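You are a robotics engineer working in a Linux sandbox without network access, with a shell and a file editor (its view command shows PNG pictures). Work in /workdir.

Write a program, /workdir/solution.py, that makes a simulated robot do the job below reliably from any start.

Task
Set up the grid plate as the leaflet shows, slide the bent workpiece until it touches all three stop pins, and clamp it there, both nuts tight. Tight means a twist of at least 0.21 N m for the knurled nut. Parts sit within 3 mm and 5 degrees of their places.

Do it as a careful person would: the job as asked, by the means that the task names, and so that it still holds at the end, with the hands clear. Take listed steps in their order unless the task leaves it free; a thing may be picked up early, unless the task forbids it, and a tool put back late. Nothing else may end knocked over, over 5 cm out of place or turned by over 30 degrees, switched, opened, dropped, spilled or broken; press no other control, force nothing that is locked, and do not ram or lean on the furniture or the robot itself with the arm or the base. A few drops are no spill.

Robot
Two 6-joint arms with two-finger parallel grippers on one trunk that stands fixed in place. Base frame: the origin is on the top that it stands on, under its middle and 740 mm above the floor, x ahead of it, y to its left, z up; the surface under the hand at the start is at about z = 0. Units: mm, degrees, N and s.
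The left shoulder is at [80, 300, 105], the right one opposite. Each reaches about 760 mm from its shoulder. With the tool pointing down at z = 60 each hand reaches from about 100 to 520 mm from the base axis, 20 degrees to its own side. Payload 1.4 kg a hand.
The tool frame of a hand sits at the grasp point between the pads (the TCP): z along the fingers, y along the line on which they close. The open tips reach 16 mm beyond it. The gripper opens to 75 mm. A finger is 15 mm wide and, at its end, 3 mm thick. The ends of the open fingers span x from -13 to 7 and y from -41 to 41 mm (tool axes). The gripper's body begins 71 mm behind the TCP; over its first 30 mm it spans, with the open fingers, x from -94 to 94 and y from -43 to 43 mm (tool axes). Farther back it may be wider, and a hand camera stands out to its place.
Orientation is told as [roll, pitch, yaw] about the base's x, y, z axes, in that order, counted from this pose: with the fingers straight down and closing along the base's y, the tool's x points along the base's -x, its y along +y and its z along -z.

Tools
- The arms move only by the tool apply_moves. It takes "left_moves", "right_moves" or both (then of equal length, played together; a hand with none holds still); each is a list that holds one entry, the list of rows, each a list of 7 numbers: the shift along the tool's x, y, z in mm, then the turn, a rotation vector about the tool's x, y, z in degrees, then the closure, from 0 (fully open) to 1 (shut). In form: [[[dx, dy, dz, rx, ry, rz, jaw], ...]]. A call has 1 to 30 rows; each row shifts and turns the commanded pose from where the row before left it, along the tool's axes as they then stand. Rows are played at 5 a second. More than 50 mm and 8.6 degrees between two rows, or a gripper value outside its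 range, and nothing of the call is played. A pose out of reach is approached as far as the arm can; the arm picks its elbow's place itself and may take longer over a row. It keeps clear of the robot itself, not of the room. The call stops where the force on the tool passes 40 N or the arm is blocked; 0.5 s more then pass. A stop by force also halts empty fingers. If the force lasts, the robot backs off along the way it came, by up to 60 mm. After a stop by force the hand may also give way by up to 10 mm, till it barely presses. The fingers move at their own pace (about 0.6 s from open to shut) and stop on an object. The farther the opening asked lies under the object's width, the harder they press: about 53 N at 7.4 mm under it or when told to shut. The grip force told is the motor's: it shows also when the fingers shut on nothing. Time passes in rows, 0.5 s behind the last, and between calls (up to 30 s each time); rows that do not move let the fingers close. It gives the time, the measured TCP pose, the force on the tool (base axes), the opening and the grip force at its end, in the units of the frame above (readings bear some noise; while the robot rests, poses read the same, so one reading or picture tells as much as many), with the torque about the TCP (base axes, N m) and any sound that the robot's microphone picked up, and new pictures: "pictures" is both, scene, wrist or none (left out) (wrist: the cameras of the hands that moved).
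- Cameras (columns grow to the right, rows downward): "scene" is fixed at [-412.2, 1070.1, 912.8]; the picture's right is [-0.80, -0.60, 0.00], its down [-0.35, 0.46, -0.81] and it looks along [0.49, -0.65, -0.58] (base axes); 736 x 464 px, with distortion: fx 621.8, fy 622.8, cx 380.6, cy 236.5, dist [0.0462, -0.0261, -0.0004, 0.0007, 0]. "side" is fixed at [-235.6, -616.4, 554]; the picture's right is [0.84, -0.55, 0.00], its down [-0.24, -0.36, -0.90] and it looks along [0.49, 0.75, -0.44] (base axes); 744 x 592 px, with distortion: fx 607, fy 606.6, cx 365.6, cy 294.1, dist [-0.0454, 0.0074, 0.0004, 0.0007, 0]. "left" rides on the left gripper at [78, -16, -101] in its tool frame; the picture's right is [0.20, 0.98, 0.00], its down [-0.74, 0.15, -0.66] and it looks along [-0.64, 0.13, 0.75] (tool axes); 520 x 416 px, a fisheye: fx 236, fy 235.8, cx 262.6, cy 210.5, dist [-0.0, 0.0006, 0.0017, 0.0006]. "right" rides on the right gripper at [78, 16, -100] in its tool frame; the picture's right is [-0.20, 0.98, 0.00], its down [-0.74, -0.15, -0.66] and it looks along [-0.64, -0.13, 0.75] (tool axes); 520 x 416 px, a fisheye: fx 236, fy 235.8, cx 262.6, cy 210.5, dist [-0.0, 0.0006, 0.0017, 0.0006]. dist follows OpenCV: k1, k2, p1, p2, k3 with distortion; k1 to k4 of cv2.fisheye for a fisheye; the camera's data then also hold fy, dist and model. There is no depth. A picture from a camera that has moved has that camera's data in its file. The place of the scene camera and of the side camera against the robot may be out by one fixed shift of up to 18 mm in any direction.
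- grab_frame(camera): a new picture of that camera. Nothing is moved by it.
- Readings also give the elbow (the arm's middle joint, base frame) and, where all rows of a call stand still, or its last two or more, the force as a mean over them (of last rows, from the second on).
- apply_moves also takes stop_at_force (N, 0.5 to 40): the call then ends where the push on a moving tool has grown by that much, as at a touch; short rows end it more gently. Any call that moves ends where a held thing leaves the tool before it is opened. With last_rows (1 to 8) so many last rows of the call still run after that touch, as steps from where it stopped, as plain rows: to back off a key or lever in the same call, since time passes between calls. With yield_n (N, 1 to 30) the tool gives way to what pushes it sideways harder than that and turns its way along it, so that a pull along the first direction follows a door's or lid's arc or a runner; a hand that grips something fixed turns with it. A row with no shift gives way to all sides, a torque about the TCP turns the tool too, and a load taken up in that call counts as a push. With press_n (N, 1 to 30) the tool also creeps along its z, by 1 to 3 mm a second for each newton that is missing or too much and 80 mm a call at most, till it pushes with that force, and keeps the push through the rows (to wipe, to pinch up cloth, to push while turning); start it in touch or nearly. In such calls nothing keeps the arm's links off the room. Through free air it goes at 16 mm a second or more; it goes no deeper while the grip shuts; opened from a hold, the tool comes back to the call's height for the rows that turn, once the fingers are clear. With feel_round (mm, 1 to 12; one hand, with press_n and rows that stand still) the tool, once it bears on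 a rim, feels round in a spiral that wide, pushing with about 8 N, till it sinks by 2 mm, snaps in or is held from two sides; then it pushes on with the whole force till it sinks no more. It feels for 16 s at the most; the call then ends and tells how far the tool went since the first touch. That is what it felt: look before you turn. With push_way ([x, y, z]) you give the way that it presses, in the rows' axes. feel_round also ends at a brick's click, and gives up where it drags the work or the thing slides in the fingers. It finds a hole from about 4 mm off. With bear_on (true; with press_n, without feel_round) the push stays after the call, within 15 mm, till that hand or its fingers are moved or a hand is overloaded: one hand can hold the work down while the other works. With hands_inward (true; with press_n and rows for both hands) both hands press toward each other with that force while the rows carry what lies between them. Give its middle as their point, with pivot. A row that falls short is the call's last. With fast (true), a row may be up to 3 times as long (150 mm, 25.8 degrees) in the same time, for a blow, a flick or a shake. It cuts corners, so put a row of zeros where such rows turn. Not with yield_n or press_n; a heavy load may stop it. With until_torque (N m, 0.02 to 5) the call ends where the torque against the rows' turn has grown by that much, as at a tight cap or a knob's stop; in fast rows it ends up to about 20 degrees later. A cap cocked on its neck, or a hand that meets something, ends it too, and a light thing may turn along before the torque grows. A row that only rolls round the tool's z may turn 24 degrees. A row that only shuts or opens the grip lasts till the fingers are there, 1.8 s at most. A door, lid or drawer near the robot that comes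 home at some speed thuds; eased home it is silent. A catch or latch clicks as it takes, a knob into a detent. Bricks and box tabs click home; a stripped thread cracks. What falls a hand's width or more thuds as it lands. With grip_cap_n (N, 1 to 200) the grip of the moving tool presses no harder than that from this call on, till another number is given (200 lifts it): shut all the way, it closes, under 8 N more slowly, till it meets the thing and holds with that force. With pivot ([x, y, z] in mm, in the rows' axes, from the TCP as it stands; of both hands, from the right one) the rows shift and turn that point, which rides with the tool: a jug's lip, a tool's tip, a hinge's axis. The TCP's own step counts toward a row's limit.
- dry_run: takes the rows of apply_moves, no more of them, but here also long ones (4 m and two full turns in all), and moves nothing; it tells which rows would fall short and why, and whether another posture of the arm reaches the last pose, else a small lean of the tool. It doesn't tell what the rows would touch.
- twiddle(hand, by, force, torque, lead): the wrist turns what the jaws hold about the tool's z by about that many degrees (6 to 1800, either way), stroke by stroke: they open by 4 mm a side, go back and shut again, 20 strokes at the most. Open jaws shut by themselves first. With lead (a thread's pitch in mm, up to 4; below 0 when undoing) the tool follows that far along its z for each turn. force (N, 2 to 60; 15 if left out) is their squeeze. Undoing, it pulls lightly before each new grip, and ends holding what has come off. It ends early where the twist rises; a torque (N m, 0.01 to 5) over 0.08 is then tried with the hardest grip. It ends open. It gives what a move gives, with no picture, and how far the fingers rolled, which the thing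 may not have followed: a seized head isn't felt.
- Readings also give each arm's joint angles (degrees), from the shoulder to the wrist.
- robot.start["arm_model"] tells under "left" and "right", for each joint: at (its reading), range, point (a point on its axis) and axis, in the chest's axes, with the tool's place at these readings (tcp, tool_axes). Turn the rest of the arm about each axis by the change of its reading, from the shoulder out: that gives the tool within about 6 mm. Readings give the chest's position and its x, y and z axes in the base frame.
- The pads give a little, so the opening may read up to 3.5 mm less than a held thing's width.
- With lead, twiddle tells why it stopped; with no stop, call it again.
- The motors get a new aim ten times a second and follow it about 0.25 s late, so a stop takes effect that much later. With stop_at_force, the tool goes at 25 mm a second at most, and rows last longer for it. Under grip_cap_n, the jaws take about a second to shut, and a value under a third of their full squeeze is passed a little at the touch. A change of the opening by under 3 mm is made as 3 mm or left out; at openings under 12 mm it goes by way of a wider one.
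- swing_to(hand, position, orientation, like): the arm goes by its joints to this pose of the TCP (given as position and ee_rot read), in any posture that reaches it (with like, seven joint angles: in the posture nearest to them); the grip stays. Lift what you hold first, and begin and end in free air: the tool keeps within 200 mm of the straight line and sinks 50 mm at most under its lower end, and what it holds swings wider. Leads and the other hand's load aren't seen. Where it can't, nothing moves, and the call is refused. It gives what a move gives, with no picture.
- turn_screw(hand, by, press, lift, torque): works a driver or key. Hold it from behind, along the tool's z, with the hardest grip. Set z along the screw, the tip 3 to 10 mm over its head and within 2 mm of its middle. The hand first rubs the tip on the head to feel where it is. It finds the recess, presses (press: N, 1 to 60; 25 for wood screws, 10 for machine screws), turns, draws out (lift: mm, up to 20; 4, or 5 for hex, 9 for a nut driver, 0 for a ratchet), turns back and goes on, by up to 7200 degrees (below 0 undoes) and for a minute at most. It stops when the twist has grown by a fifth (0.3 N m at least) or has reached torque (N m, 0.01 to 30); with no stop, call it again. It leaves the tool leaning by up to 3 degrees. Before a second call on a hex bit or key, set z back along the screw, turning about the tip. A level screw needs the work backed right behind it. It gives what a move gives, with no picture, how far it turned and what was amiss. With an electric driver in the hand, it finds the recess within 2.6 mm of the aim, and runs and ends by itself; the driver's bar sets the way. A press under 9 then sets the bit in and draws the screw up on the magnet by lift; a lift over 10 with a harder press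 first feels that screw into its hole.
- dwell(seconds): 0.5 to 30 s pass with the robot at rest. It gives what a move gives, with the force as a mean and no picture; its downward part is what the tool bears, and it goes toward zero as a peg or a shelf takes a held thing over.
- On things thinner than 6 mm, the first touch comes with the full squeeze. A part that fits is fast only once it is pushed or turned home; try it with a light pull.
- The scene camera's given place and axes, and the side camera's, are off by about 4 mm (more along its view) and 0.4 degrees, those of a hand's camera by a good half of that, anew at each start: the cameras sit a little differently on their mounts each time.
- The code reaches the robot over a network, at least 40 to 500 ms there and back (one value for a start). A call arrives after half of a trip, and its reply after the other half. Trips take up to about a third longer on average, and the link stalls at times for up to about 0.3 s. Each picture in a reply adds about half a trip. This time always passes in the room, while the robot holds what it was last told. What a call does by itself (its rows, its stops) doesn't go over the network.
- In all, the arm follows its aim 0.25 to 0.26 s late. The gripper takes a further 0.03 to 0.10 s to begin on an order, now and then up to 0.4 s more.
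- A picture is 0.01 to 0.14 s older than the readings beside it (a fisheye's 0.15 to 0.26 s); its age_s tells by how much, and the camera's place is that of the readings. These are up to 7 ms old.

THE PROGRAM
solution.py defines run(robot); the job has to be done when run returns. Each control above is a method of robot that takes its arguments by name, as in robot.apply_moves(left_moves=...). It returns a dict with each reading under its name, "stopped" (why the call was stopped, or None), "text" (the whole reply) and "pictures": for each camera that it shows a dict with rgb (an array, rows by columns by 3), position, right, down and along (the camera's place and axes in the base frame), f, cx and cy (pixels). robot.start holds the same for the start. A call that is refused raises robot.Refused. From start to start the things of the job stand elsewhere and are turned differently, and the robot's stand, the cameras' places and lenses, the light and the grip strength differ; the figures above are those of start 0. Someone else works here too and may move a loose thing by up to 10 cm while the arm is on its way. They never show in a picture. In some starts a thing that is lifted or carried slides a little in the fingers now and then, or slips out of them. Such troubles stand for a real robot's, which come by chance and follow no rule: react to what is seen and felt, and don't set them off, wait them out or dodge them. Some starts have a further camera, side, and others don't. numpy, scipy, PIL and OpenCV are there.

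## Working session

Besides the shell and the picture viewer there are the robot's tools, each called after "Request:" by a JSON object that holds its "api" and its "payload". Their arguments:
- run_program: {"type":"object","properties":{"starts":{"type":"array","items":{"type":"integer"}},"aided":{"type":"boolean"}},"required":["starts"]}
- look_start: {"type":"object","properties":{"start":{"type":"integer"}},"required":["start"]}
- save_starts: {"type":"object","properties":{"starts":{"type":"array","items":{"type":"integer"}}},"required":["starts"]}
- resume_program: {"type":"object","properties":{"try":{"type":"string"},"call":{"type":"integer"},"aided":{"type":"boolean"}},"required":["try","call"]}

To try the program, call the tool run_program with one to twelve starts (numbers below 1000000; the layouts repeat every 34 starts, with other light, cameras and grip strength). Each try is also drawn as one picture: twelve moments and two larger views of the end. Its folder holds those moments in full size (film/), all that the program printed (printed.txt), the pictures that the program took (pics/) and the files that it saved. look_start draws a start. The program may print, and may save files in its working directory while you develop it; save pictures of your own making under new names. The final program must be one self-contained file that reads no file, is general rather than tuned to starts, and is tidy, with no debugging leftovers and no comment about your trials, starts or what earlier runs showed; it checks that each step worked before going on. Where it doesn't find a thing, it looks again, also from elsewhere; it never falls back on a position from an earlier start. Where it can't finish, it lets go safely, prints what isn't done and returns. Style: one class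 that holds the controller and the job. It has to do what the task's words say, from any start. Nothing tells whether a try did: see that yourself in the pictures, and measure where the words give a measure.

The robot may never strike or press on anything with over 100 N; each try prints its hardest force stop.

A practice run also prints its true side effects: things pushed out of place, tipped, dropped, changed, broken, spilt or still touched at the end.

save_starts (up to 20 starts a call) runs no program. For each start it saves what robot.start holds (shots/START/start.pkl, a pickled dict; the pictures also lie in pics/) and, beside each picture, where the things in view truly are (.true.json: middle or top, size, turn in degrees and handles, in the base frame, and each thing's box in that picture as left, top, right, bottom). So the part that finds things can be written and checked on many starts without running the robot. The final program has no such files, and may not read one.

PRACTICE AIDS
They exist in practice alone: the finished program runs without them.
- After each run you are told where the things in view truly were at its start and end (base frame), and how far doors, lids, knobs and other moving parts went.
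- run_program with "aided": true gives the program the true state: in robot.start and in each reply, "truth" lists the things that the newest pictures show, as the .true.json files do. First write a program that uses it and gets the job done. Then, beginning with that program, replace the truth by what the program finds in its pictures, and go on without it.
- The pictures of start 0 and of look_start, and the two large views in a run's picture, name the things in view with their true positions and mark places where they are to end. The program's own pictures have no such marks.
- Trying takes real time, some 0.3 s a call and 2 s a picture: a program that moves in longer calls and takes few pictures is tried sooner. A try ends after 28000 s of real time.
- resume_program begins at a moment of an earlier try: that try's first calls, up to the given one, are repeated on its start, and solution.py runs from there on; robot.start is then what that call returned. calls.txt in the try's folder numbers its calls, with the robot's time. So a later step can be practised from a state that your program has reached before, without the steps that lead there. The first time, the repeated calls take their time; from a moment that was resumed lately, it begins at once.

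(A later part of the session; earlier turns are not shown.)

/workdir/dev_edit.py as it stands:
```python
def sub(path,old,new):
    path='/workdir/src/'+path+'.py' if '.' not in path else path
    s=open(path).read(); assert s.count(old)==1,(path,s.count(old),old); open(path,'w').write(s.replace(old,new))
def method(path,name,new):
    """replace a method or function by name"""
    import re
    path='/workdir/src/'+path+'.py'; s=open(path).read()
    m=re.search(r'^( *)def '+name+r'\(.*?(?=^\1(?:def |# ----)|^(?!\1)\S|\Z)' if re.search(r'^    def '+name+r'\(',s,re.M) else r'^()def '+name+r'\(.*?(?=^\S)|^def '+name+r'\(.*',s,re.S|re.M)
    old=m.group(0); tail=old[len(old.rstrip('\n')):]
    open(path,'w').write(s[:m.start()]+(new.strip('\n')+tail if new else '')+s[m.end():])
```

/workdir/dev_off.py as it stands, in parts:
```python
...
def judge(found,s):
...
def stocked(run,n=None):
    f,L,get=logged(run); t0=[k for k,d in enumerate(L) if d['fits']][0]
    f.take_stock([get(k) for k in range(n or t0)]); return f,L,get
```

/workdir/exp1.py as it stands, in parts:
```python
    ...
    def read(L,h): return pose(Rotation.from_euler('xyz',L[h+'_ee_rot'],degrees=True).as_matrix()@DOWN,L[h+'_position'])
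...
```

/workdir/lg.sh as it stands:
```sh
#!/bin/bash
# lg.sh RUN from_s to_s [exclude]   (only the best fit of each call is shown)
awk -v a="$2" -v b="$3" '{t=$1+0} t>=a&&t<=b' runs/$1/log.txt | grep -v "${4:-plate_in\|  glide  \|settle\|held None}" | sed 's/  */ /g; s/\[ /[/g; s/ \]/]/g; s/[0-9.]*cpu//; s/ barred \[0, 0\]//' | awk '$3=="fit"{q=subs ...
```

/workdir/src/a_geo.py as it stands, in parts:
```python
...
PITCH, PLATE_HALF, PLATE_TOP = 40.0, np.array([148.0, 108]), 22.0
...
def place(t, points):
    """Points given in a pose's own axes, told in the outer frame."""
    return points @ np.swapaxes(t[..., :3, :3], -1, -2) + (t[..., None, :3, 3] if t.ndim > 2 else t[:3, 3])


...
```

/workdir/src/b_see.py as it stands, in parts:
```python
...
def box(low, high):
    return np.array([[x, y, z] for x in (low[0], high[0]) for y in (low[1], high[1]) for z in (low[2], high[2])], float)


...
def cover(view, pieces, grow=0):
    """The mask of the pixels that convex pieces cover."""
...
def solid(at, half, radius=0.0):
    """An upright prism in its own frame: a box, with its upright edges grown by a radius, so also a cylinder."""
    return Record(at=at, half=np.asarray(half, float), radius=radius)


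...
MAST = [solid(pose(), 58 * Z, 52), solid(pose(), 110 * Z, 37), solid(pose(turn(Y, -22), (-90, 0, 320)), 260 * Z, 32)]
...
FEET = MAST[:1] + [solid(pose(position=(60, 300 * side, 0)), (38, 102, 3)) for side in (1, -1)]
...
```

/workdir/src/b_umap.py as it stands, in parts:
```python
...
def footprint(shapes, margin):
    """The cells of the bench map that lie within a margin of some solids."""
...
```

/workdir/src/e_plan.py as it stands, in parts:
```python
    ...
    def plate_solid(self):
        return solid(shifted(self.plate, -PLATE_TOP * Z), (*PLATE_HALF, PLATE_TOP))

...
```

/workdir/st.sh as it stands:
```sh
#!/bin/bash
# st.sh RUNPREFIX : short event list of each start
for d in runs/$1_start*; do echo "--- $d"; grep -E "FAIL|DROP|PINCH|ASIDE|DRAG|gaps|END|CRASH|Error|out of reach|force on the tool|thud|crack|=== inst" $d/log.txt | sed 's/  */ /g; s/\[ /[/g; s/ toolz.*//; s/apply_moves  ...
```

```bash
cd /workdir; N=24 ./st.sh 036 | cut -c1-220; grep -h "twist_tight" runs/036_*/log.txt | cut -c1-200
```

```text
--- runs/036_start143

183s #59 PUT FAILED C3 grip [-4.4 0.2 33. ] [210s pad C3] [276s pad E3] [346s pad D2] [384s pin B3] [420s pin C4] [464s pin E4] [498s workpiece D3] 
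527s #232 gaps 56 [-0.6, -1.3, -0.95] [566s sleeve C1] [632s sleeve E1] 
640s #277 INSPECT FAILED strap 0.73 [-18. -215.3 4.9] t0 y60 [684s strap C1] 
709s #309 GO FAILED left [-95. 33.8 -30.7 -18. 0.1 95.2] [-96.8 38.5 -38.8 -11.9 -15.6 -95.4] 
823s #350 INSPECT FAILED strap 0.44 [288.6 557.3 29.1] t90 y75 
923s #382 END cpu 124 rss 504 views 100 
--- runs/036_start31
[188s pad C3] [220s pad E3] 
235s #207 PINCH pad left cost 4.9 w 24 
291s #225 ASIDE [123.6 115.2 68.5] 
330s #242 PUT FAILED None grip [-20.2 -1.6 9.2] [415s pad D2] [447s pin B3] [472s pin C4] 
502s #380 PINCH pin left cost 4.2 w 14 
526s #387 PUT FAILED A1 grip [-15.3 0.8 28.5] 
572s #425 SEAT FAILED pin 10 lean 37 (0.1,-0.2>-1.0) (-2.3,-0.4>-0.8) (0.1,-2.1>-1.1) (1.4,1.6>-1.0) (-3.9,-0. 
572s #425 PUT FAILED A3 grip [-17.2 1. 27.4] 
619s #466 SEAT FAILED pin 10 lean 37 (0.1,-0.2>-1.1) (-0.8,1.0>-1.3) (0.1,-1.4>-1.1) (3.6,2.8>-1.2) (-4.2,-0.7 
619s #466 PUT FAILED A5 grip [-16.9 1. 27.2] 
676s #510 SEAT FAILED pin 10 lean 36 (0.2,-0.5>-1.0) (-1.3,0.3>-0.7) (0.1,-2.2>-0.7) (1.3,1.3>-0.6) (-4.1,-0.7 
676s #510 PUT FAILED D5 grip [-16.6 0.9 27.4] 
676s #511 left hand out of reach, approached as far as the arm can: row 21 (row 21: joint 4 at its end (1 is a 
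681s #511 GO FAILED left [21.8 5.7 28.8 -5.7 1.5 -1.2] [12.2 7.7 24.1 -8.8 6.6 -12.8] 
688s #514 ASIDE [186.6 357.4 80. ] [719s pin E4] [770s workpiece D3] 
798s #576 gaps 66 [-0.26, -0.42, -0.5] [831s sleeve C1] [887s sleeve E1] [934s strap C1] [976s strap E1] [1054s nut C1] [1078s nut E1] 
1082s #738 gaps 99 [-0.54, -0.4, -0.19] 
1477s #859 gaps 106 [-0.27, -0.18, 0.07] 
1481s #860 END cpu 180 rss 499 views 107 
--- runs/036_start32
[195s pad C3] [226s pad E3] [262s pad D2] [294s pin B3] [326s pin C4] 
331s #203 PINCH pin left cost 3.9 w 14 
388s #219 ASIDE [224. 414.3 98.9] [418s pin E4] [466s workpiece D3] 
496s #279 gaps 53 [-0.64, -0.65, -0.71] [536s sleeve C1] [583s sleeve E1] 
587s #348 left hand out of reach, approached as far as the arm can: row 25 (row 25: the arm would meet the rob 
596s #348 GO FAILED left [-85.1 -25.7 48.4 -22. -1.4 -95.4] [-76.3 -15.5 41.6 -18.9 -0.7 -53.6] [684s strap C1] [769s strap E1] [807s nut C1] [850s nut E1] 
855s #501 gaps 88 [0.04, 1.19, -0.08] 
860s #503 gaps 89 [1.02, 0.72, -1.68] 
889s #522 gaps 92 [-1.03, -0.6, -1.23] 
1294s #647 gaps 99 [-1.09, -0.4, -0.93] 
1298s #648 END cpu 137 rss 486 views 100 
--- runs/036_start33
[181s pad C3] [212s pad E3] [280s pad D2] [308s pin B3] [336s pin C4] 
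356s #168 PUT FAILED E4 grip [5.1 0.5 37. ] [371s pin E4] [405s workpiece D3] 
439s #217 gaps 54 [-0.41, -0.63, -0.64] 
450s #221 PINCH sleeve left cost 7.5 w 14 
478s #234 left hand out of reach, approached as far as the arm can: row 5 (row 5: the arm would meet the robot 
484s #234 GO FAILED left [-62. -13.5 42.4 -22.4 -7. 46.6] [-56.9 1.1 36.1 -14.8 -1.6 70.2] 
517s #246 INSPECT FAILED sleeve 0.29 [271.3 649.8 9.5] t90 y90 [559s sleeve C1] [596s sleeve E1] [639s strap C1] [683s strap E1] [754s nut C1] [782s nut E1] 
786s #395 gaps 93 [-0.68, -0.59, -0.25] 
1189s #531 gaps 100 [-0.41, -0.42, -0.13] 
1193s #532 END cpu 126 rss 486 views 101 
--- runs/036_start60
[180s pad C3] [213s pad E3] [251s pad D2] [280s pin B3] [311s pin C4] [340s pin E4] [409s workpiece D3] 
448s #225 gaps 53 [-0.96, -0.26, -0.67] [490s sleeve C1] [530s sleeve E1] [574s strap C1] [607s strap E1] [640s nut C1] [674s nut E1] 
684s #356 gaps 79 [-1.2, -0.06, -0.07] 
1062s #474 gaps 86 [-1.04, 0.05, 0.16] 
1067s #475 END cpu 100 rss 496 views 87 
--- runs/036_start63
[212s pad C3] [242s pad E3] [313s pad D2] [342s pin B3] [377s pin C4] [409s pin E4] [449s workpiece D3] 
479s #219 gaps 54 [-0.11, -0.82, -0.76] [520s sleeve C1] [554s sleeve E1] [585s strap C1] [621s strap E1] [660s nut C1] 
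665s #331 GO FAILED right [105. -47.9 66.6 -47.8 -6.8 76.6] [103.7 -48.2 59.8 -40.8 -6.7 78.1] 
691s #345 DROPPED [82.4 -93.2 88.2] [723s nut E1] 
727s #371 gaps 84 [-0.07, 0.57, -0.47] 
736s #374 gaps 85 [-1.2, 0.41, -0.31] 
1150s #497 gaps 92 [-0.15, 0.71, -0.27] 
1154s #499 gaps 93 [-0.17, -0.26, -1.13] 
1159s #500 END cpu 109 rss 497 views 94 
1267s #788 twist_tight True h 0.0 0.0/-0.14 2.2/0.10 3.6/0.31 0.2/-0.12
1457s #839 twist_tight True h 0.0 0.0/-0.08 2.4/0.22 3.5/0.38 0.1/0.01
1472s #854 twist_tight True h 0.0 0.0/-0.20 2.4/0.12 3.1/0.25 3.3/0.34 3.8/0.34 0.4/-0.18
1085s #575 twist_tight True h 0.0 0.0/-0.07 2.6/0.17 3.2/0.36 3.6/0.34 0.2/-0.09
1271s #628 twist_tight True h 0.0 0.0/-0.21 2.4/0.22 3.8/0.40 0.2/-0.09
1288s #642 twist_tight True h 0.0 0.0/-0.18 2.3/0.21 3.4/0.39 4.3/0.57 0.2/-0.17
971s #447 twist_tight True h 0.0 0.0/-0.13 2.3/0.23 3.1/0.35 3.7/0.56 0.3/-0.13
1168s #512 twist_tight True h 0.0 0.0/-0.13 2.1/0.16 2.7/0.25 3.3/0.35 3.2/0.41 3.2/0.54 3.3/0.38 3.2/0.47 3.1/0.35 2.4/0.23 2.3/0.28 2.8/0.29 2.8/0.48 3.3/0.42 3.5/0.47 0.2/-0.01
1183s #526 twist_tight True h 0.0 0.0/-0.21 2.3/0.20 3.5/0.31 3.9/0.40 0.2/-0.13
867s #407 twist_tight True h 0.0 0.0/-0.17 2.2/0.25 2.9/0.27 3.5/0.30 3.2/0.25 3.9/0.34 0.3/-0.20
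1043s #458 twist_tight True h 0.0 0.0/-0.13 2.3/0.16 3.5/0.36 0.3/-0.11
1056s #469 twist_tight True h 0.0 0.0/-0.17 2.5/0.15 3.6/0.38 0.2/-0.15
928s #425 twist_tight True h 0.0 0.0/-0.26 2.4/0.09 3.8/0.24 0.3/-0.16
1118s #479 twist_tight True h 0.0 0.0/-0.13 2.2/0.10 3.4/0.31 3.8/0.30 0.3/-0.27
1144s #492 twist_tight True h 0.0 0.0/-0.17 2.4/0.15 3.8/0.30 0.3/-0.22
```

```bash
cd /workdir && W=230 ./lg.sh 036_start143 690 930 | grep -v "settle" | head -90
```

```text
698s #306 recognise [71] 
709s #309 recognise [71, 72] 
709s #309 GO FAILED left [-95. 33.8 -30.7 -18. 0.1 95.2] [-96.8 38.5 -38.8 -11.9 -15.6 -95.4]
719s #312 recognise [71, 72, 73] 
783s #340 recognise [74, 75, 76, 77, 78, 79, 80, 81, 82, 83, 84, 85] nut 0.72 [116.7 -148.4 6.] t180 y180 | nut 0.69 [58.7 -460.5 11.] t0 y0 
799s #342 recognise [86] 
815s #346 recognise [87] 
819s #348 recognise [88] strap 0.44 [288.6 557.3 29.1] t90 y75 
823s #350 identify [89] 
823s #350 recognise [89] 
823s #350 INSPECT FAILED strap 0.44 [288.6 557.3 29.1] t90 y75
830s #352 recognise [90] 
843s #356 recognise [91] 
860s #361 recognise [92] 
869s #364 recognise [93] 
880s #367 recognise [94] 
886s #369 recognise [95] 
895s #372 recognise [96] 
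902s #375 recognise [97] 
910s #378 recognise [98] 
918s #381 recognise [99] 
923s #382 END  124 rss 504 views 100
```

```bash
cd /workdir && W=230 ./lg.sh 036_start143 630 700 | grep -v "settle\|glide" | head -30; cat show.py; cat src/f_find.py; grep -n "FEET\|BEHIND\|^BODY" src/*.py | cut -c1-200
```

```text
632s #275 fit v65 sleeve q=0.65 [-0.2 -0.4 0.4 0.7 -0.4 0. 0.1] at [178.5 -111.5 31.2]
632s #275 offset 65 [0.3 -0.1 0.4 0.4 0.7 0.]
632s #275 sits sleeve
632s #275 === installed sleeve E1
640s #277 identify [66] 
640s #277 recognise [66] 
640s #277 INSPECT FAILED strap 0.73 [-18. -215.3 4.9] t0 y60
650s #280 identify [67] strap 0.85 [457.3 -389.4 5.] t0 y-12 | strap 0.64 [456.6 -390.4 5.2] t1 y168 
650s #280 plan strap right cost 11.8 stop None [454. -405.3 0.1] axis [-0. 0. 1.] toolz [0. -0.1 -1.] q [-5. 32. 1. -33. -8. 98.] skew 15 
654s #282 fit v68 strap q=0.89 [-0.6 -1.5 -0.3 0. -0.1 0. -0.1] at [456.7 -390.9 4.6]
659s #285 grasp True w 21.2 [2.6 -0.6 18.4]
660s #286 plan strap held right cost 4.9 stop C1 [179.1 -31.2 39.] axis [0. 0. 1.] toolz [-0.1 -0. -1.] q [54. 18. 12. -24. 7. -53.] skew 0 
666s #288 fit v69 strap q=0.98 [-0.3 0.6 0.2 -0.2 -1.3 -0.5 -0.1] at [194.8 -32.6 82.6]
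680s #299 SEAT strap 2 lean 9 (0.4,0.7>0.4) (-1.2,-0.1>-11.3)
680s #299 put C1 grip [1.8 -0. 18.7]
684s #302 fit v70 strap q=0.96 [-0.5 0.6 0.6 -0.8 -1. -0.2 -0.1] at [194.1 -31.3 44.8]
684s #302 offset 70 [-0.6 -0.4 0.3 1. -0.8 -0.2]
684s #302 sits strap
684s #302 === installed strap C1
698s #306 recognise [71] 
"""show.py run 61 62f ... : crops round the fitted part (or 'f' full picture) of logged views"""
exec(open('/workdir/dev_off.py').read())
KIND={k.name:k for k in (PAD,PIN,SLEEVE,NUT,STRAP,WORKPIECE)}
run=sorted(glob.glob(f'/workdir/runs/{sys.argv[1]}*'))[0]; L=pickle.load(open(run+'/views.pkl','rb')); ims=[]
for a in sys.argv[2:]:
    n=int(a.rstrip('fc')); d=L[n]; rgb=bright(cv2.imdecode(d['rgb'],1)); v=Record(rgb=rgb,lens=d['lens'],free=np.ones(rgb.shape[:2],bool))
    c,h=np.array([262,170.]),75
    if d['fits']:
        name,a0,a1,q,v.camera=d['fits'][-1]; P=project(v,place(a1,KIND[name].corners)); c=(P.min(0)+P.max(0))/2; h=np.ptp(P,axis=0).max()*.6+22
    if a[-1]=='f': c,h=np.array([262,208.]),240
    if a[-1]=='c': c,h=np.array([262,170.]),90
    S=400; k=S/2/h; im=cv2.warpAffine(rgb,np.array([[k,0,S/2-k*c[0]],[0,k,S/2-k*c[1]]]),(S,S),flags=cv2.INTER_CUBIC)
    for name,a0,a1,q,v.camera in d['fits'][-1:]:
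        for _,_,pix,_ in outline(v,KIND[name],a1):
            for p in (pix-c)*k+S/2: cv2.circle(im,(int(p[0]*8),int(p[1]*8)),7,(255,0,255),-1,cv2.LINE_AA,3)
    cv2.putText(im,f"v{n} {d['hand']} {d['t']:.0f}s "+(f'q{q:.2f}' if d['fits'] else ''),(3,12),0,.45,(255,255,0)); ims.append(im)
save('/workdir/tmp/a.png',tile(ims,min(4,len(ims))))

    # ---- Finding things

    def bare(self, view, but=None):
        """A picture without the robot, the leaflet and the parts that are known."""
        shapes = MAST + self.leaflet
        for arm, q in view.others:
            shapes += arm_solids(arm.side, q + arm.errors[:6])[:3 if arm is view.arm else None]
        pieces = [piece for part in self.parts if part is not but for piece in part_pieces(part)]
        pieces += [place(self.plate, GRID[name] + lathe((3, 0), (3, STUD_HEIGHT))) for name in STUDS]
        out = masked(view, shade_of(view, shapes) | cover(view, pieces, 3))
        darker = cv2.morphologyEx(cv2.GaussianBlur(view.light, (0, 0), 1), cv2.MORPH_BLACKHAT, np.ones((61, 61)))
        on_plate = cover(view, [place(self.plate, box((*-PLATE_HALF, -PLATE_TOP), (*PLATE_HALF, 0)))])
        out.tints = {"black": tint(view, "black") * np.where(on_plate, ramp(darker, 0.5, 0.9), 1)}
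        return out

    def supports(self, but=None):
        """The solids on which a part could come to rest."""
        return self.rack + [self.plate_solid()] + [
            part_solids(part)[0] for part in self.parts if part is not but and part.home and part.kind in (PAD, WORKPIECE)]

    def trials(self, kind, view, point, leaning):
        """Poses in which a picture would show a part at a point, each with a handicap for being unlikely."""
        turns = [(stance[:3, :3], 0.01 * k + 0.005 * cost * bool(k)) for k, (stance, cost) in enumerate(kind.stances)]
        if leaning:
            axes, tilts = ([Y], (25, 45, 65, 115, 135)) if kind.closing is None else ([X, -X, Y, -Y], (18,))
            turns += [(turn(axis, tilt), 0.06) for axis in axes for tilt in tilts]
        floors = {0.0} | {round(shape.at[2, 3] + shape.half[2]) for shape in self.supports() if gap(shape, point[None])[0] < 45}
        out = []
        for rotation, handicap in turns:
            even = kind.closing is None and abs(rotation[2, 2]) > 0.99
            for turned in turn(Z, np.arange(0, 360, 360 if even else 15)) @ rotation:
                lowest = (kind.corners @ turned[2]).min()
                out += [(turned, floor - lowest, handicap) for floor in floors]
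        if kind in (PAD, PIN) and PLATE_TOP in floors:
            out.append((np.eye(3), PLATE_TOP - PEG_LENGTH, -0.02))
        return [(pose(turned, cast(view, point - view.camera[:3, 3], z + turned[2] @ kind.middle) - turned @ kind.middle), handicap)
                for turned, z, handicap in out]

    def stands(self, part):
        """Whether a part could be at a pose: on free ground, not inside anything, and borne by something."""
        corners, centre, supports = place(part.at, part.kind.corners), middle(part), self.supports()
        lowest = corners[:, 2].min()
        if (centre[:2] < MAP_LOW).any() or (centre[:2] > MAP_HIGH).any() or not on_map(self.ground.view(np.uint8), centre[None])[0]:
            return False
        if abs(lowest - PLATE_TOP + PEG_LENGTH) < 1 and part.kind in (PAD, PIN):
            return np.linalg.norm(place(self.plate, HOLES) - centre * (X + Y) - PLATE_TOP * Z, axis=1).min() < 8
        under = np.array([[*centre[:2], lowest - 1]])
        bearers = [shape for shape in supports if not (part.kind.colour == "black" and shape in self.rack)]
        return (min(gap(shape, corners[corners[:, 2] > lowest + 4]).min() for shape in supports) > -4
                and (lowest < 2 or min(gap(shape, under)[0] for shape in bearers) < 0))

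    def explain(self, views, kinds, point, leaning=False):
        """The kinds and poses that explain what the pictures show at a point, as parts with a score, best first."""
        def worth(view):
            sight = point - view.camera[:3, 3]
            around = project(view, point + dots((-0.4, 0, 0.4), (-0.4, 0, 0.4)) * kinds[0].size)
            return sample(view.free.astype(np.float32), around).mean() ** 2 * np.maximum(-sight[2], 0) / np.linalg.norm(sight) ** 2.5

        views = sorted(views, key=worth, reverse=True)[:4]
        views = [view for view in views if worth(view) >= 0.3 * worth(views[0])]
        out = []
        for kind in kinds:
            poses, handicaps = zip(*self.trials(kind, views[0], point, leaning))
            out += [new_part(kind, at, score - handicap) for score, at, handicap in zip(*match(views, kind, point, poses), handicaps)]
        return filter(self.stands, sorted(out, key=lambda guess: -guess.score))

    def spots(self, views, colours, cells):
        """For each colour, the points at which the pictures agree on a patch of it, the clearest first."""
        out = {colour: [] for colour in colours}
        ground = on_map(self.ground.view(np.uint8), cells) > 0
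        plate, rack = (on_map(footprint(shapes, 6).view(np.uint8), cells) > 0 for shapes in ([self.plate_solid()], self.rack))
        allowed = {"black": ~rack, "steel": ~grown(plate | rack, 12)}
        for level in LEVELS:
            points = cells + level * Z
            mean = overhead(views, points, colours + ["mat"])
            for colour in colours:
                size = 9.0 if colour == "steel" else 1.3
                shown = mean[colour] * ramp(mean["mat"], 0.6, 0.35) * ground * allowed.get(colour, 1)
                peak = cv2.GaussianBlur(shown, (0, 0), size) - cv2.GaussianBlur(shown, (0, 0), 4 * size)
                found = (peak > 0.17 + 0.25 * plate * (colour == "black")) & (peak == cv2.dilate(peak, disc(6 * size)))
                out[colour] += zip(peak[found], points[found])
        return {colour: [point for _, point in sorted(found, key=lambda entry: -entry[0])] for colour, found in out.items()}

    def recognise(self, views, kinds, cells=CELLS, but=None):
        """Parts that the pictures show and that are not known yet, of some kinds and their like in colour, best first."""
        views, found = [self.bare(view, but) for view in views], []
        for colour, points in self.spots(views, list(dict.fromkeys(kind.colour for kind in kinds)), cells).items():
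            like, left = [kind for kind in KINDS if kind.colour == colour], views
            for point in points[:20]:
                if not any(sample(view.free * tint(view, colour), project(view, point[None]))[0] > 0.2 for view in left):
                    continue
                guess = next(self.explain(left, like, point), None)
                if colour != "black" and (guess is None or guess.score < 0.45):
                    guess = next(self.explain(left, like, point, True), None)
                if guess and guess.score > 0.15:
                    found.append(guess)
                    left = [masked(view, cover(view, part_pieces(guess), 3)) for view in left]
        return sorted(found, key=lambda guess: -guess.score)

    def map_bench(self, views):
        """Finds where the bench is clear, the leaflet, the rack, the bin, and the ground on which parts can be."""
        low, high = (overhead(views, CELLS + level * Z, ("mat", "white", "black", "brass")) for level in LEVELS)
        self.clear = np.minimum(low["mat"], high["mat"]) > SOME_MAT
        known = footprint(FEET + [self.plate_solid()], 8)
        self.leaflet = find_leaflet((low["mat"] > SOME_MAT) | known, low["white"]) or self.leaflet
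        self.rack = find_rack(ramp(high["black"], 0.55, 0.95) * ~known) or self.rack
        self.bin = grown(opened(low["brass"] > 0.5, 32), 24) & ~self.clear
        self.known = footprint(FEET + [self.plate_solid()] + self.rack + self.leaflet, 12)
        large = [island for island, _, length in islands(opened(~self.clear & ~self.known, 8)) if length > 260]
        self.ground = ~grown(np.any(large + [self.bin], 0), 12) & ~footprint(FEET + self.leaflet, 6)

    def map_around(self, views, point):
        """Clears the map round a point where near pictures show bare bench."""
        cells = cells_near(point, 130)
        seen = np.all([overhead(views, cells + level * Z, ["mat"])["mat"] > SOME_MAT for level in LEVELS], 0)
        columns, rows = ((cells[seen, :2] - MAP_LOW) / CELL).round().astype(int).T
        self.clear[rows, columns] = True
        self.map_clutter()

    def map_clutter(self, height=CLUTTER_HEIGHT):
        """Takes all that is neither clear nor known for an obstacle, but for the open floor behind the robot."""
        self.known |= footprint([shape for part in self.parts for shape in part_solids(part)], 14)
        rest = opened(~self.clear & ~self.known & (self.ground | (CELLS[..., 0] > BEHIND)), 4)
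        self.furniture = self.leaflet + self.rack + [patch(rest, height), patch(self.bin, BIN_HEIGHT)]
src/a_geo.py:36:BODY_CLEAR, BODY_HIT = 40.0, -25.0
src/b_see.py:249:BODY = {side: MAST + arm_solids(-side, mirrored(-side, PARK)) for side in (1, -1)}
src/b_see.py:250:FEET = MAST[:1] + [solid(pose(position=(60, 300 * side, 0)), (38, 102, 3)) for side in (1, -1)]
src/b_umap.py:8:CLUTTER_HEIGHT, BIN_HEIGHT, BEHIND = 62.0, 130.0, -90.0
src/f_find.py:105:        known = footprint(FEET + [self.plate_solid()], 8)
src/f_find.py:109:        self.known = footprint(FEET + [self.plate_solid()] + self.rack + self.leaflet, 12)
src/f_find.py:111:        self.ground = ~grown(np.any(large + [self.bin], 0), 12) & ~footprint(FEET + self.leaflet, 6)
src/f_find.py:124:        rest = opened(~self.clear & ~self.known & (self.ground | (CELLS[..., 0] > BEHIND)), 4)
src/f_grasp.py:32:        roomy = (room > 20) & (np.min([gap(foot, spots) for foot in FEET], 0) > 100)
src/g_act.py:296:        room = np.min([gap(shape, swept).min((1, 2)) for shape in shapes + FEET + [self.plate_solid()]], 0)
```

```bash
cd /workdir && cat src/b_umap.py; cat dev_off.py
```

```text
CELL, MAP_LOW, MAP_HIGH = 4.0, np.array([-160.0, -900]), np.array([880.0, 900])
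CELLS = np.stack(np.broadcast_arrays(np.arange(MAP_LOW[0], MAP_HIGH[0], CELL),
                                     np.arange(MAP_LOW[1], MAP_HIGH[1], CELL)[:, None], 0.0), -1)
LEVELS, SOME_MAT = (5, 24), 0.04
LEAFLET_HALF, LEAFLET_LEAN, RACK_HALF = 210.0, 32.0, np.array([84.0, 60, 23])
CLUTTER_HEIGHT, BIN_HEIGHT, BEHIND = 62.0, 130.0, -90.0


def disc(radius):
    return cv2.getStructuringElement(cv2.MORPH_ELLIPSE, (2 * round(radius / CELL) + 1,) * 2)


def cells_near(point, reach):
    low, high = (np.maximum((point[:2] + way - MAP_LOW) / CELL, 0).astype(int) for way in (-reach, reach))
    return CELLS[low[1]:high[1], low[0]:high[0]]


def grown(mask, radius):
    return cv2.dilate(mask.view(np.uint8), disc(radius)) > 0


def opened(mask, radius):
    return grown(~grown(~mask, radius), radius)


def islands(mask):
    """The connected patches of a map, each with its middle and its length."""
    count, labels = cv2.connectedComponents(mask.view(np.uint8))
    for island in (labels == k for k in range(1, count)):
        yield island, CELLS[island].mean(0), max(cv2.minAreaRect(CELLS[island][:, :2].astype(np.float32))[1])


def footprint(shapes, margin):
    """The cells of the bench map that lie within a margin of some solids."""
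    mask = np.zeros(CELLS.shape[:2], bool)
    for shape in shapes:
        near = np.abs(CELLS[..., :2] - shape.at[:2, 3]).max(-1) < np.linalg.norm(shape.half) + shape.radius + margin
        mask[near] |= np.minimum(gap(shape, CELLS[near] + Z), gap(shape, CELLS[near] + 20 * Z)) < margin
    return mask


def on_map(layer, points):
    cell = np.clip((points[..., :2] - MAP_LOW) / CELL, 0, np.array(layer.shape[::-1]) - 1)
    return map_coordinates(layer, [cell[..., 1], cell[..., 0]], order=1)


def overhead(views, cells, colours):
    """For each colour, how much the pictures show it at each cell. Near pictures count most."""
    total, weight = np.zeros((len(colours), *cells.shape[:2]), np.float32), 1e-3
    for view in views:
        pixels, sight = project(view, cells), cells - view.camera[:3, 3]
        distance = np.linalg.norm(sight, axis=-1)
        seen = (sample(view.free.view(np.uint8), pixels) > 0) * (sight[..., 2] < -0.33 * distance) * (300 / distance) ** 2
        total += seen * np.array([sample(tint(view, colour), pixels) for colour in colours])
        weight = weight + seen
    return dict(zip(colours, total / weight))


def best_fit(terms, spots, headings):
    """The level pose, of those at spots with headings, at which patterns of points meet the highest values on maps."""
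    poses = pose(turn(Z, headings), spots[:, None]).reshape(-1, 4, 4)
    scores = sum(on_map(layer.astype(np.float32), place(poses, points)).mean(1) for layer, points in terms) / len(terms)
    return poses[scores.argmax()], scores.max()


def dots(xs, ys):
    return np.array([[x, y, 0.0] for x in xs for y in ys])


def find_leaflet(clear, white):
    """The leaflet on its stand: a white face that leans back from a straight foot with free bench before and beside it."""
    soft = cv2.GaussianBlur(clear.astype(np.float32), (0, 0), 6)
    behind = cv2.blur(white * ~clear, (25, 25)) > 0.1
    edge = ~clear & grown(clear, 4) & behind & (np.abs(soft - 0.5) < 0.15)
    if not edge.any():
        return []
    back = heading(-np.stack(np.gradient(soft)[::-1], -1)[edge])
    along = np.linspace(-200, 200, 21)
    terms = [(clear, dots((-3, -7), along)), (~clear, dots((2, 6), along)), (white, dots((20, 60, 100), along[::2])),
             (clear, dots((10, 25), (-222, -216, 216, 222)))]
    foot, score = best_fit(terms, CELLS[edge], back[:, None] + np.arange(-4, 5))
    face = solid(foot @ pose(turn(Y, LEAFLET_LEAN)) @ pose(position=(56, 0, 160)), (60, LEAFLET_HALF + 6, 165))
    return [face] if score > 0.7 else []


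def find_rack(black):
    """The low black block beside the plate, from a map at the height of its top."""
    heart = ~grown(black < 0.4, 44) & (cv2.blur(black, (70, 70)) < 0.6)
    if not heart.any():
        return []
    rim = np.array([[x, y, 0] for x in np.linspace(-1, 1, 9) for y in np.linspace(-1, 1, 7) if max(abs(x), abs(y)) == 1])
    terms = [(layer, rim * (RACK_HALF + side * step)) for layer, side in ((black, -1), (1 - black, 1)) for step in (2, 8)]
    at, score = best_fit(terms, CELLS[heart][:3000], np.arange(0, 180, 3)[None])
    return [solid(at, RACK_HALF)] if score > 0.68 else []


def patch(mask, height):
    """Cells of the bench map that things of at most some height stand on."""
    outside, inside = (cv2.distanceTransform(m.view(np.uint8), cv2.DIST_L2, 5) for m in (~mask, mask))
    return Record(distances=CELL * np.minimum(outside - inside - 1, 500), height=height)


def silhouettes(view, kind, at, centre, step, half):
    """A part's silhouette on a level grid round a centre: that of its own colour, and that of its other pieces."""
    masks, eye = np.zeros((2, 2 * half + 1, 2 * half + 1), np.float32), view.camera[:3, 3]
    pieces = [(colour, place(at, corners) - eye) for colour, corners in kind.pieces]
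    for colour, ways in sorted(pieces, key=lambda piece: -np.linalg.norm(piece[1].mean(0))):
        ring = cv2.convexHull((8 * ((cast(view, ways, centre[2]) - centre)[:, :2] / step + half)).astype(np.int32))
        for mask, own in zip(masks, (True, False)):
            cv2.fillConvexPoly(mask, ring, float((colour == kind.colour) == own), cv2.LINE_4, 3)
    return masks


def match(views, kind, centre, trials, slack=8):
    """Shifts each trial pose over the bench to where its silhouette covers the part's colour best. Gives scores up to 1."""
    step, half = max(kind.size / 36, 1.0), 28
    span = step * np.arange(-half - slack, half + slack + 1)
    grid = centre + np.stack(np.broadcast_arrays(span, span[:, None], 0.0), -1)
    gain, shown = 0, 0.15
    for view in views:
        pixels = project(view, grid)
        seen = sample(view.free.astype(np.float32), pixels)
        layers = np.array([seen * sample(tint(view, colour), pixels) for colour in (kind.colour, "any")] + [seen])
        windows = np.lib.stride_tricks.sliding_window_view(layers, (3, 2 * half + 1, 2 * half + 1))[0]
        own, rest = np.stack([silhouettes(view, kind, at, centre, step, half) for at in trials], 1)
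        ring, area = maximum_filter(own, (1, 9, 9)) - own, (own + rest).sum((1, 2)) + 1
        patterns = np.stack([2 * own - ring, 1.5 * rest, -own - 0.5 * rest], 1).reshape(len(trials), -1) / area[:, None]
        fit = (patterns @ windows.reshape(-1, patterns.shape[1]).T).reshape(len(trials), *windows.shape[:2])
        gain = gain + (fit + maximum_filter(fit, (1, 3, 3))) / 2
        shown = shown + (seen[slack:-slack, slack:-slack] * (own + rest)).sum((1, 2)) / area
    rows, columns = np.unravel_index(gain.reshape(len(trials), -1).argmax(1), gain.shape[1:])
    shifts = step * np.c_[columns - slack, rows - slack, 0 * rows]
    return gain.max((1, 2)) / np.maximum(shown, 0.8), shifted(np.array(trials), shifts)
import pickle,glob,time,sys,json
from dev_util import save,tile,truth
def source(): return ''.join(open(f).read() for f in sorted(glob.glob('/workdir/src/[a-y]_*.py')))
exec(source())
np.set_printoptions(suppress=True,linewidth=180,precision=2)
def offline(run,name='survey.pkl'):
    f=Fixturer(Record(start=pickle.load(open(f'runs/{run}/start.pkl','rb')))); return f,views_of(f,run,name)
def views_of(f,run,name):
    A={a.name:a for a in f.arms}
    return [Record(**{**d,'arm':A[d['hand']],'others':list(zip(f.arms,d['others']))}) for d in pickle.load(open(f'runs/{run}/{name}','rb'))]
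def bright(im): 
    im=im.astype(np.float32); return (255*np.clip(im/np.percentile(im,99.5),0,1)**.7).astype(np.uint8)
def loaded(run,name='views.pkl'):
    f,V=offline(run,name); c=pickle.load(open(f'runs/{run}/cal.pkl','rb')); f.plate=c['plate']
    for a,(e,m,g) in zip(f.arms,c['arms']): a.errors,a.mount,a.gains=e,m,g; a.base=base_error(a.side,e)
    return f,V
def billboard(v,c,size,px=300):
    """picture rectified on the plane through c facing the camera, z up"""
    d=unit(c-v.camera[:3,3]); r=unit(np.cross(d,Z)) if abs(d[2])<.97 else unit(np.cross(d,X)); u=np.cross(r,d); a=np.linspace(-.5,.5,px)*size
    uv=project(v,c+a[None,:,None]*r-a[:,None,None]*u).astype(np.float32)
    im=cv2.remap((v.rgb*v.arm.gains).astype(np.float32),uv,None,cv2.INTER_CUBIC)
    def to(P):
        w=P-v.camera[:3,3]; w=v.camera[:3,3]+w*(((c-v.camera[:3,3])@d)/(w@d))[...,None]-c
        return np.stack([(w@r/size+.5)*(px-1),(.5-w@u/size)*(px-1)],-1)
    return (255*np.clip(im/max(60,np.percentile(im,99.5)),0,1)**.65).astype(np.uint8),to,np.degrees(np.arccos(-d[2]))

def calibrated(run,name='survey.pkl'):
    f,V=offline(run,name)
    for a in f.arms: f.learn_camera(a,[v for v in V if v.arm is a][:6])
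    left=[f.develop(v) for v in V]
    for _ in range(2): left=[v for v in left if not f.sight_plate(v)]
    for v in V: v.camera=f.camera(v.arm,v.q,v.slack)
    return f,V
def overlay(v,kind,at,size=None,px=300,text=''):
    P=np.vstack([c for _,c in kind.pieces]); c=place(at,(P.min(0)+P.max(0))/2); size=size or np.linalg.norm(np.ptp(P,axis=0))*1.05+6
    im,to,off=billboard(v,c,size,px); im=im.copy()
    for col,pts,pix,n in outline(v,kind,at):
        for p in to(pts): cv2.circle(im,(int(p[0]*8),int(p[1]*8)),7,(255,0,255),-1,cv2.LINE_AA,3)
    cv2.putText(im,f'{off:.0f}deg '+text,(3,12),0,.4,(255,255,0)); return im
SHORT={'rest pad':'pad','stop pin':'pin','spacer sleeve':'sleeve','knurled nut':'nut','clamp strap':'strap','bent steel workpiece':'workpiece'}
KIND={k.name:k for k in (PAD,PIN,SLEEVE,NUT,STRAP,WORKPIECE)}
def logged(run):
    run=sorted(glob.glob(f'/workdir/runs/{run}*'))[0]
    f=Fixturer(Record(start=pickle.load(open(run+'/start.pkl','rb')))); c=pickle.load(open(run+'/cal.pkl','rb')); f.plate=c['plate']
    for a,(e,m,g) in zip(f.arms,c['arms']): a.errors,a.mount,a.gains=e,m,g; a.base=base_error(a.side,e)
    A={a.name:a for a in f.arms}; L=pickle.load(open(run+'/views.pkl','rb'))
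    def get(n):
        d=L[n]; return f.develop(Record(**{**d,'rgb':cv2.imdecode(d['rgb'],1),'arm':A[d['hand']],'others':list(zip(f.arms,d['others']))}))
    return f,L,get
def cached(run):
    import os
    p=f'/workdir/runs/{run}/cal.pkl'
    if not os.path.exists(p):
        f,V=calibrated(run); pickle.dump(dict(plate=f.plate,arms=[(a.errors,a.mount,a.gains) for a in f.arms]),open(p,'wb'))
    f,V=loaded(run,'survey.pkl'); return f,[f.develop(v) for v in V]
def all_truth(s):
    T={}
    for c in ('scene','left','right','side'):
        try:
            for t in json.load(open(f'/workdir/shots/{s%34}/pics/000_{c}.true.json'))['things']: T[t['name'],tuple(t['centre'])]=t
        except FileNotFoundError: pass
    return list(T.values())
def draw_map(f):
    im=np.zeros((*f.clear.shape,3),np.uint8); im[f.clear]=(0,60,0); im[~f.clear]=(70,70,70)
    for s,c in zip(f.furniture[::-1],[(255,255,0),(200,80,80),(80,80,255),(255,255,255)]): im[gap(s,CELLS+12*Z)<0]=c
    for p in f.parts:
        for s in part_solids(p): im[np.min([gap(s,CELLS+z*Z) for z in range(1,60,6)],0)<1]=(255,0,255)
    return im.transpose(1,0,2)[::-1,::-1]
def judge(found,s):
    out=[]; T=[t for t in all_truth(s) if t['name'] in SHORT]; used=set()
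    for t in T:
        c=[(np.linalg.norm(place(g.at,(g.kind.corners.min(0)+g.kind.corners.max(0))/2)-t['centre']),k) for k,g in enumerate(found) if g.kind.name==SHORT[t['name']]]
        d,k=min(c,default=(999,0))
        if d>22: out.append(f"MISS:{SHORT[t['name']]}{t['centre']}"); continue
        g=found[k]; used.add(k); tilt=np.degrees(np.arccos(np.clip(g.at[2,2],-1,1))); dy=(heading(g.at[:3,0])-t['yaw']+180)%360-180
        out.append(f"{g.kind.name[:3]} {g.score:.2f}/{d:.0f}"+(f" TILT{tilt:.0f}vs{t['tilt']}" if abs(tilt-t['tilt'])>15 else '')+(f' YAW{dy:.0f}' if g.kind.closing is not None and abs(dy)>15 else ''))
    return ' '.join(out)+' || '+' '.join(f"{g.kind.name[:3]} {g.score:.2f}@{middle(g)[0]:.0f},{middle(g)[1]:.0f}" for k,g in enumerate(found) if k not in used)
def stocked(run,n=None):
    f,L,get=logged(run); t0=[k for k,d in enumerate(L) if d['fits']][0]
    f.take_stock([get(k) for k in range(n or t0)]); return f,L,get
```

```bash
cd /workdir && python show.py 036_start143 66f 71f 72f 73f 74f 80f 81f 82f; sed -n 195,251p src/b_see.py
```

```text
    """The mask of the pixels that look at solids within a distance."""
    height, width = view.rgb.shape[:2]
    ways = rays(view, np.stack(np.meshgrid(np.arange(2, width, 4), np.arange(2, height, 4)), -1))
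    hit = np.zeros(ways.shape[:2], bool)
    for shape in shapes:
        eye, half = (view.camera[:3, 3] - shape.at[:3, 3]) @ shape.at[:3, :3], shape.half + shape.radius * (X + Y)
        ends = np.array([-half - eye, half - eye])[:, None, None] / (ways @ shape.at[:3, :3] + 1e-9)
        enter, leave = ends.min(0).max(-1), ends.max(0).min(-1)
        hit |= (enter > 0) & (enter < np.minimum(leave, within))
    return cv2.resize(hit.view(np.uint8), (width, height), interpolation=cv2.INTER_NEAREST) > 0


def hand_balls(width, narrowest):
    """Balls (x, y, z, radius) in the tool's frame that stand for the hand in collision checks, between two openings."""
    balls, half = [], max(50, width / 2 + 38)
    for depth in (0, 7, 14, 22, 31, 42, 55, 68):
        front, back, thick = finger_slice(depth)
        count = int((front - back) / 11) + 2
        for x, out in zip(np.linspace(front, back, count), np.linspace(thick, max(3, thick / 2), count)):
            across = [*np.arange(narrowest, width - 3, 22) / 2, width / 2, width / 2 + out]
            balls += [(x, sign * y, 16 - depth, 0.05 * depth) for sign in (1, -1) for y in across]
    balls += [(x, y, -62 - (x + 85) / 7, 9) for x in np.linspace(-85, -4, 6) for y in np.linspace(-41, 41, 6)]
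    balls += [(x, y, -78, 15) for x in (-66, -44, -22) for y in (15 - half, half - 15)]
    balls += [(x, y, -104, 13) for x in (30, 56, 81) for y in (-24, 0, 24)]
    balls += [(-44, 0, z, 36) for z in (-110, -140, -170)]
    return np.array(balls)


def link_balls(side, q):
    """The middles and radii of balls that stand for the upper arm, the forearm, the wrist and the wrist's motor."""
    _, joints, axes = chain(side, q)
    _, shoulder, elbow, knuckle, wrist, _ = np.moveaxis(joints, -2, 0)
    middles = [shoulder + (elbow - shoulder) * share for share in (0.5, 0.75)]
    middles += [elbow + (knuckle - elbow) * share for share in (0, 0.25, 0.5, 0.75, 1)]
    middles += [wrist + (knuckle - wrist) * 0.1 + axes[..., 4, :] * out for out in (0, 48, 72)]
    return np.stack(middles, -2), np.array([48, 48, 55, 55, 52, 48, 44, 45, 42, 42])


def arm_solids(side, q):
    """An arm's foot, shoulder, upper arm, forearm, wrist and hand."""
    tool, joints, _ = chain(side, q)
    swing = turn(Z, q[..., 0])
    upper, fore, wrist = (swing @ turn(Y, q[..., 1:n].sum(-1)) for n in (2, 3, 4))
    return [solid(at, half, radius) for at, half, radius in (
        (pose(position=joints[..., 0, :] * [1, 1, 0]), (0, 0, 70), 37),
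        (pose(swing, joints[..., 1, :]) @ pose(position=(-10, 0, 0)), (30, 26, 42), 16),
        (pose(upper, joints[..., 1:3, :].mean(-2)), (32, 42, 160), 0),
        (pose(fore, joints[..., 2, :]) @ pose(position=(125, 0, 50)), (155, 48, 45), 0),
        (pose(wrist, joints[..., 4, :]) @ pose(position=(26, 0, 0)), (76, 36, 60), 0),
        (tool @ pose(position=(0, 0, -95)), (95, 70, 42), 0),
        (tool @ pose(position=(-20, 0, -20)), (30, 55, 38), 0))]


MAST = [solid(pose(), 58 * Z, 52), solid(pose(), 110 * Z, 37), solid(pose(turn(Y, -22), (-90, 0, 320)), 260 * Z, 32)]
BODY = {side: MAST + arm_solids(-side, mirrored(-side, PARK)) for side in (1, -1)}
FEET = MAST[:1] + [solid(pose(position=(60, 300 * side, 0)), (38, 102, 3)) for side in (1, -1)]
HAND_EXTREMES = np.array([(x, 0, z, 1) for x, z in ((6.15, 16), (-3.5, 16), (-91, -55), (94, -98), (81, -117))]).T
```

View /workdir/tmp/a.png

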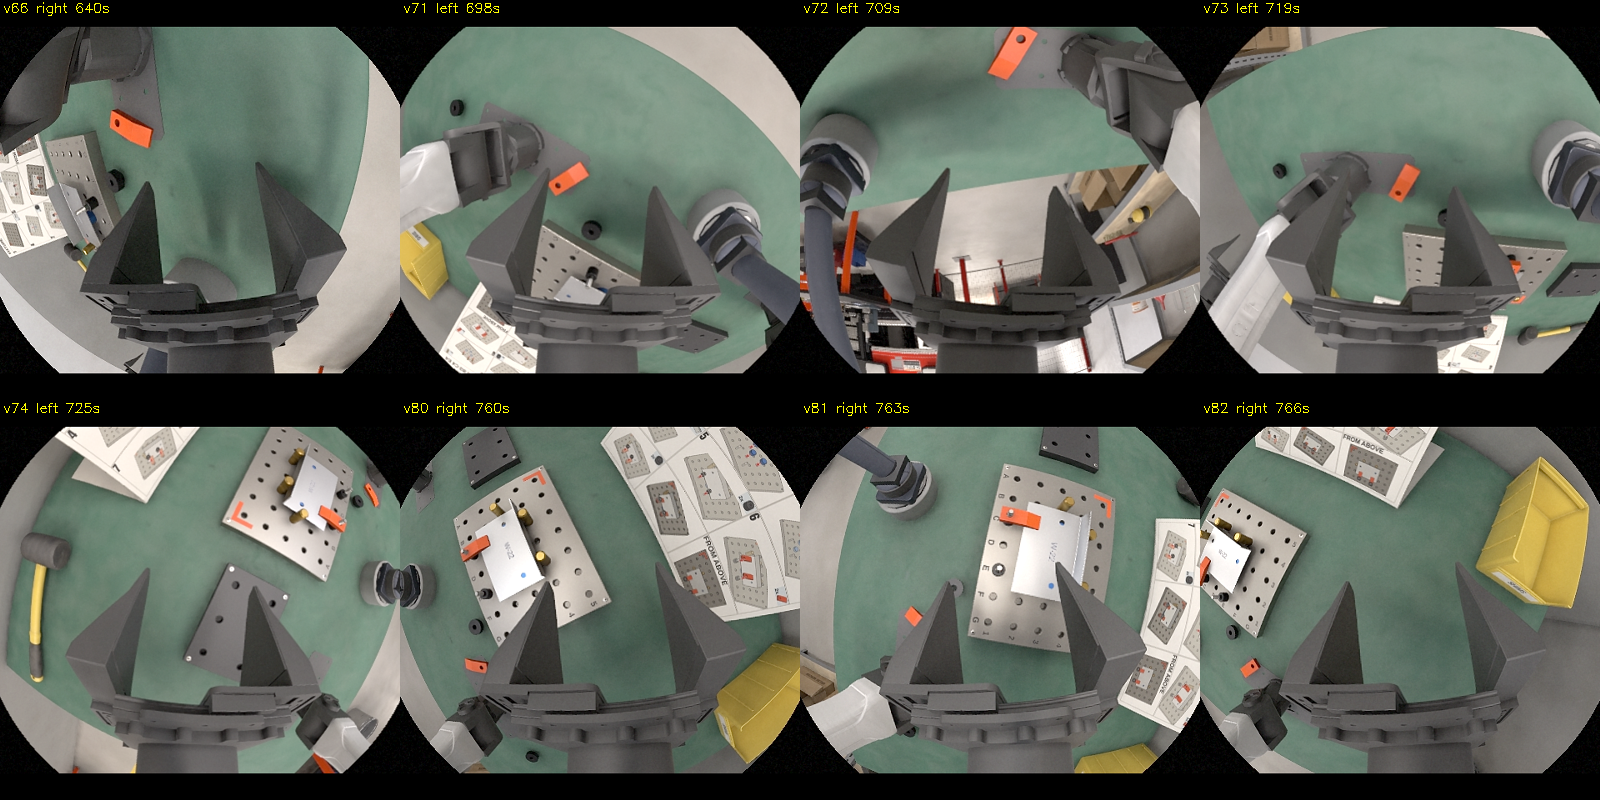

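```bash
cd /workdir && cat > tmp/t_feet.py <<'EOF'
exec(open('/workdir/dev_off.py').read())
import os
for run in sorted(glob.glob('runs/03[56]_*')):
    run=os.path.basename(run); f,L,get=stocked(run)
    s=int(run.split('start')[1]); r=judge(f.parts,s)
    print(run,' '.join(w for w in r.split(' || ')[0].split() if 'MISS' in w),'||',r.split(' || ')[1],flush=True)
EOF
time python tmp/t_feet.py
cat > tmp/e24.py <<'EOF'
from dev_edit import *
sub('b_see','FEET = MAST[:1] + [solid(','FEET = [solid(')
sub('f_find','''        on_plate = cover(view, [place(self.plate, box((*-PLATE_HALF, -PLATE_TOP), (*PLATE_HALF, 0)))])
''','''        on_plate = cover(view, [place(shape.at, box(-shape.half, shape.half)) for shape in FEET + [self.plate_solid()]])
''')
sub('f_find','for shapes in ([self.plate_solid()], self.rack))','for shapes in (FEET + [self.plate_solid()], self.rack))')
sub('f_find','known = footprint(FEET + [self.plate_solid()], 8)','fixed = MAST[:1] + FEET + [self.plate_solid()]\n        known = footprint(fixed, 8)')
sub('f_find','footprint(FEET + [self.plate_solid()] + self.rack + self.leaflet, 12)','footprint(fixed + self.rack + self.leaflet, 12)')
sub('f_find','~footprint(FEET + self.leaflet, 6)','~footprint(MAST[:1] + self.leaflet, 6)')
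sub('f_grasp','for foot in FEET]','for foot in MAST[:1] + FEET]')
sub('g_act','shapes + FEET + [self','shapes + MAST + FEET + [self')
EOF
PYTHONPATH=. python tmp/e24.py; grep -n "^def solid" -A6 src/*.py; grep -n "^def box" -A4 src/*.py; time python tmp/t_feet.py
```

```text
035_start21 MISS:nut[491.0, || sle 0.49@492,-238
035_start22 MISS:pin[222.0, || pin 0.21@222,301
035_start27  || 
035_start28  || 
035_start34  || sle 0.18@227,553
035_start53  || 
036_start143  || nut 0.31@196,-350
036_start31  || 
036_start32  || nut 0.45@147,-283 nut 0.42@358,644 nut 0.32@174,-300 sle 0.30@274,649
036_start33  || sle 0.43@370,650 sle 0.29@279,651
036_start60  || 
036_start63  || 
src/b_see.py:178:def solid(at, half, radius=0.0):
src/b_see.py-179-    """An upright prism in its own frame: a box, with its upright edges grown by a radius, so also a cylinder."""
src/b_see.py-180-    return Record(at=at, half=np.asarray(half, float), radius=radius)
src/b_see.py-181-
src/b_see.py-182-
src/b_see.py-183-def gap(shape, points):
src/b_see.py-184-    """The signed distance of points from a solid, or from a patch of the bench map with its height."""
src/b_see.py:44:def box(low, high):
src/b_see.py-45-    return np.array([[x, y, z] for x in (low[0], high[0]) for y in (low[1], high[1]) for z in (low[2], high[2])], float)
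src/b_see.py-46-
src/b_see.py-47-
src/b_see.py-48-def finger_slice(depth):
035_start21 MISS:nut[491.0, || sle 0.49@492,-238
035_start22 MISS:pin[222.0, || pin 0.21@222,301
035_start27  || 
035_start28  || 
035_start34  || sle 0.18@227,553
035_start53  || 
036_start143  || nut 0.31@196,-350
036_start31  || 
036_start32  || nut 0.42@358,644 nut 0.42@146,-283 nut 0.32@174,-300 sle 0.30@274,649
036_start33  || sle 0.43@370,650 sle 0.29@279,651
036_start60  || 
036_start63  || 
real	4m4.887s
user	3m56.450s
sys	0m5.582s

real	2m43.345s
user	3m31.949s
sys	0m4.967s
```

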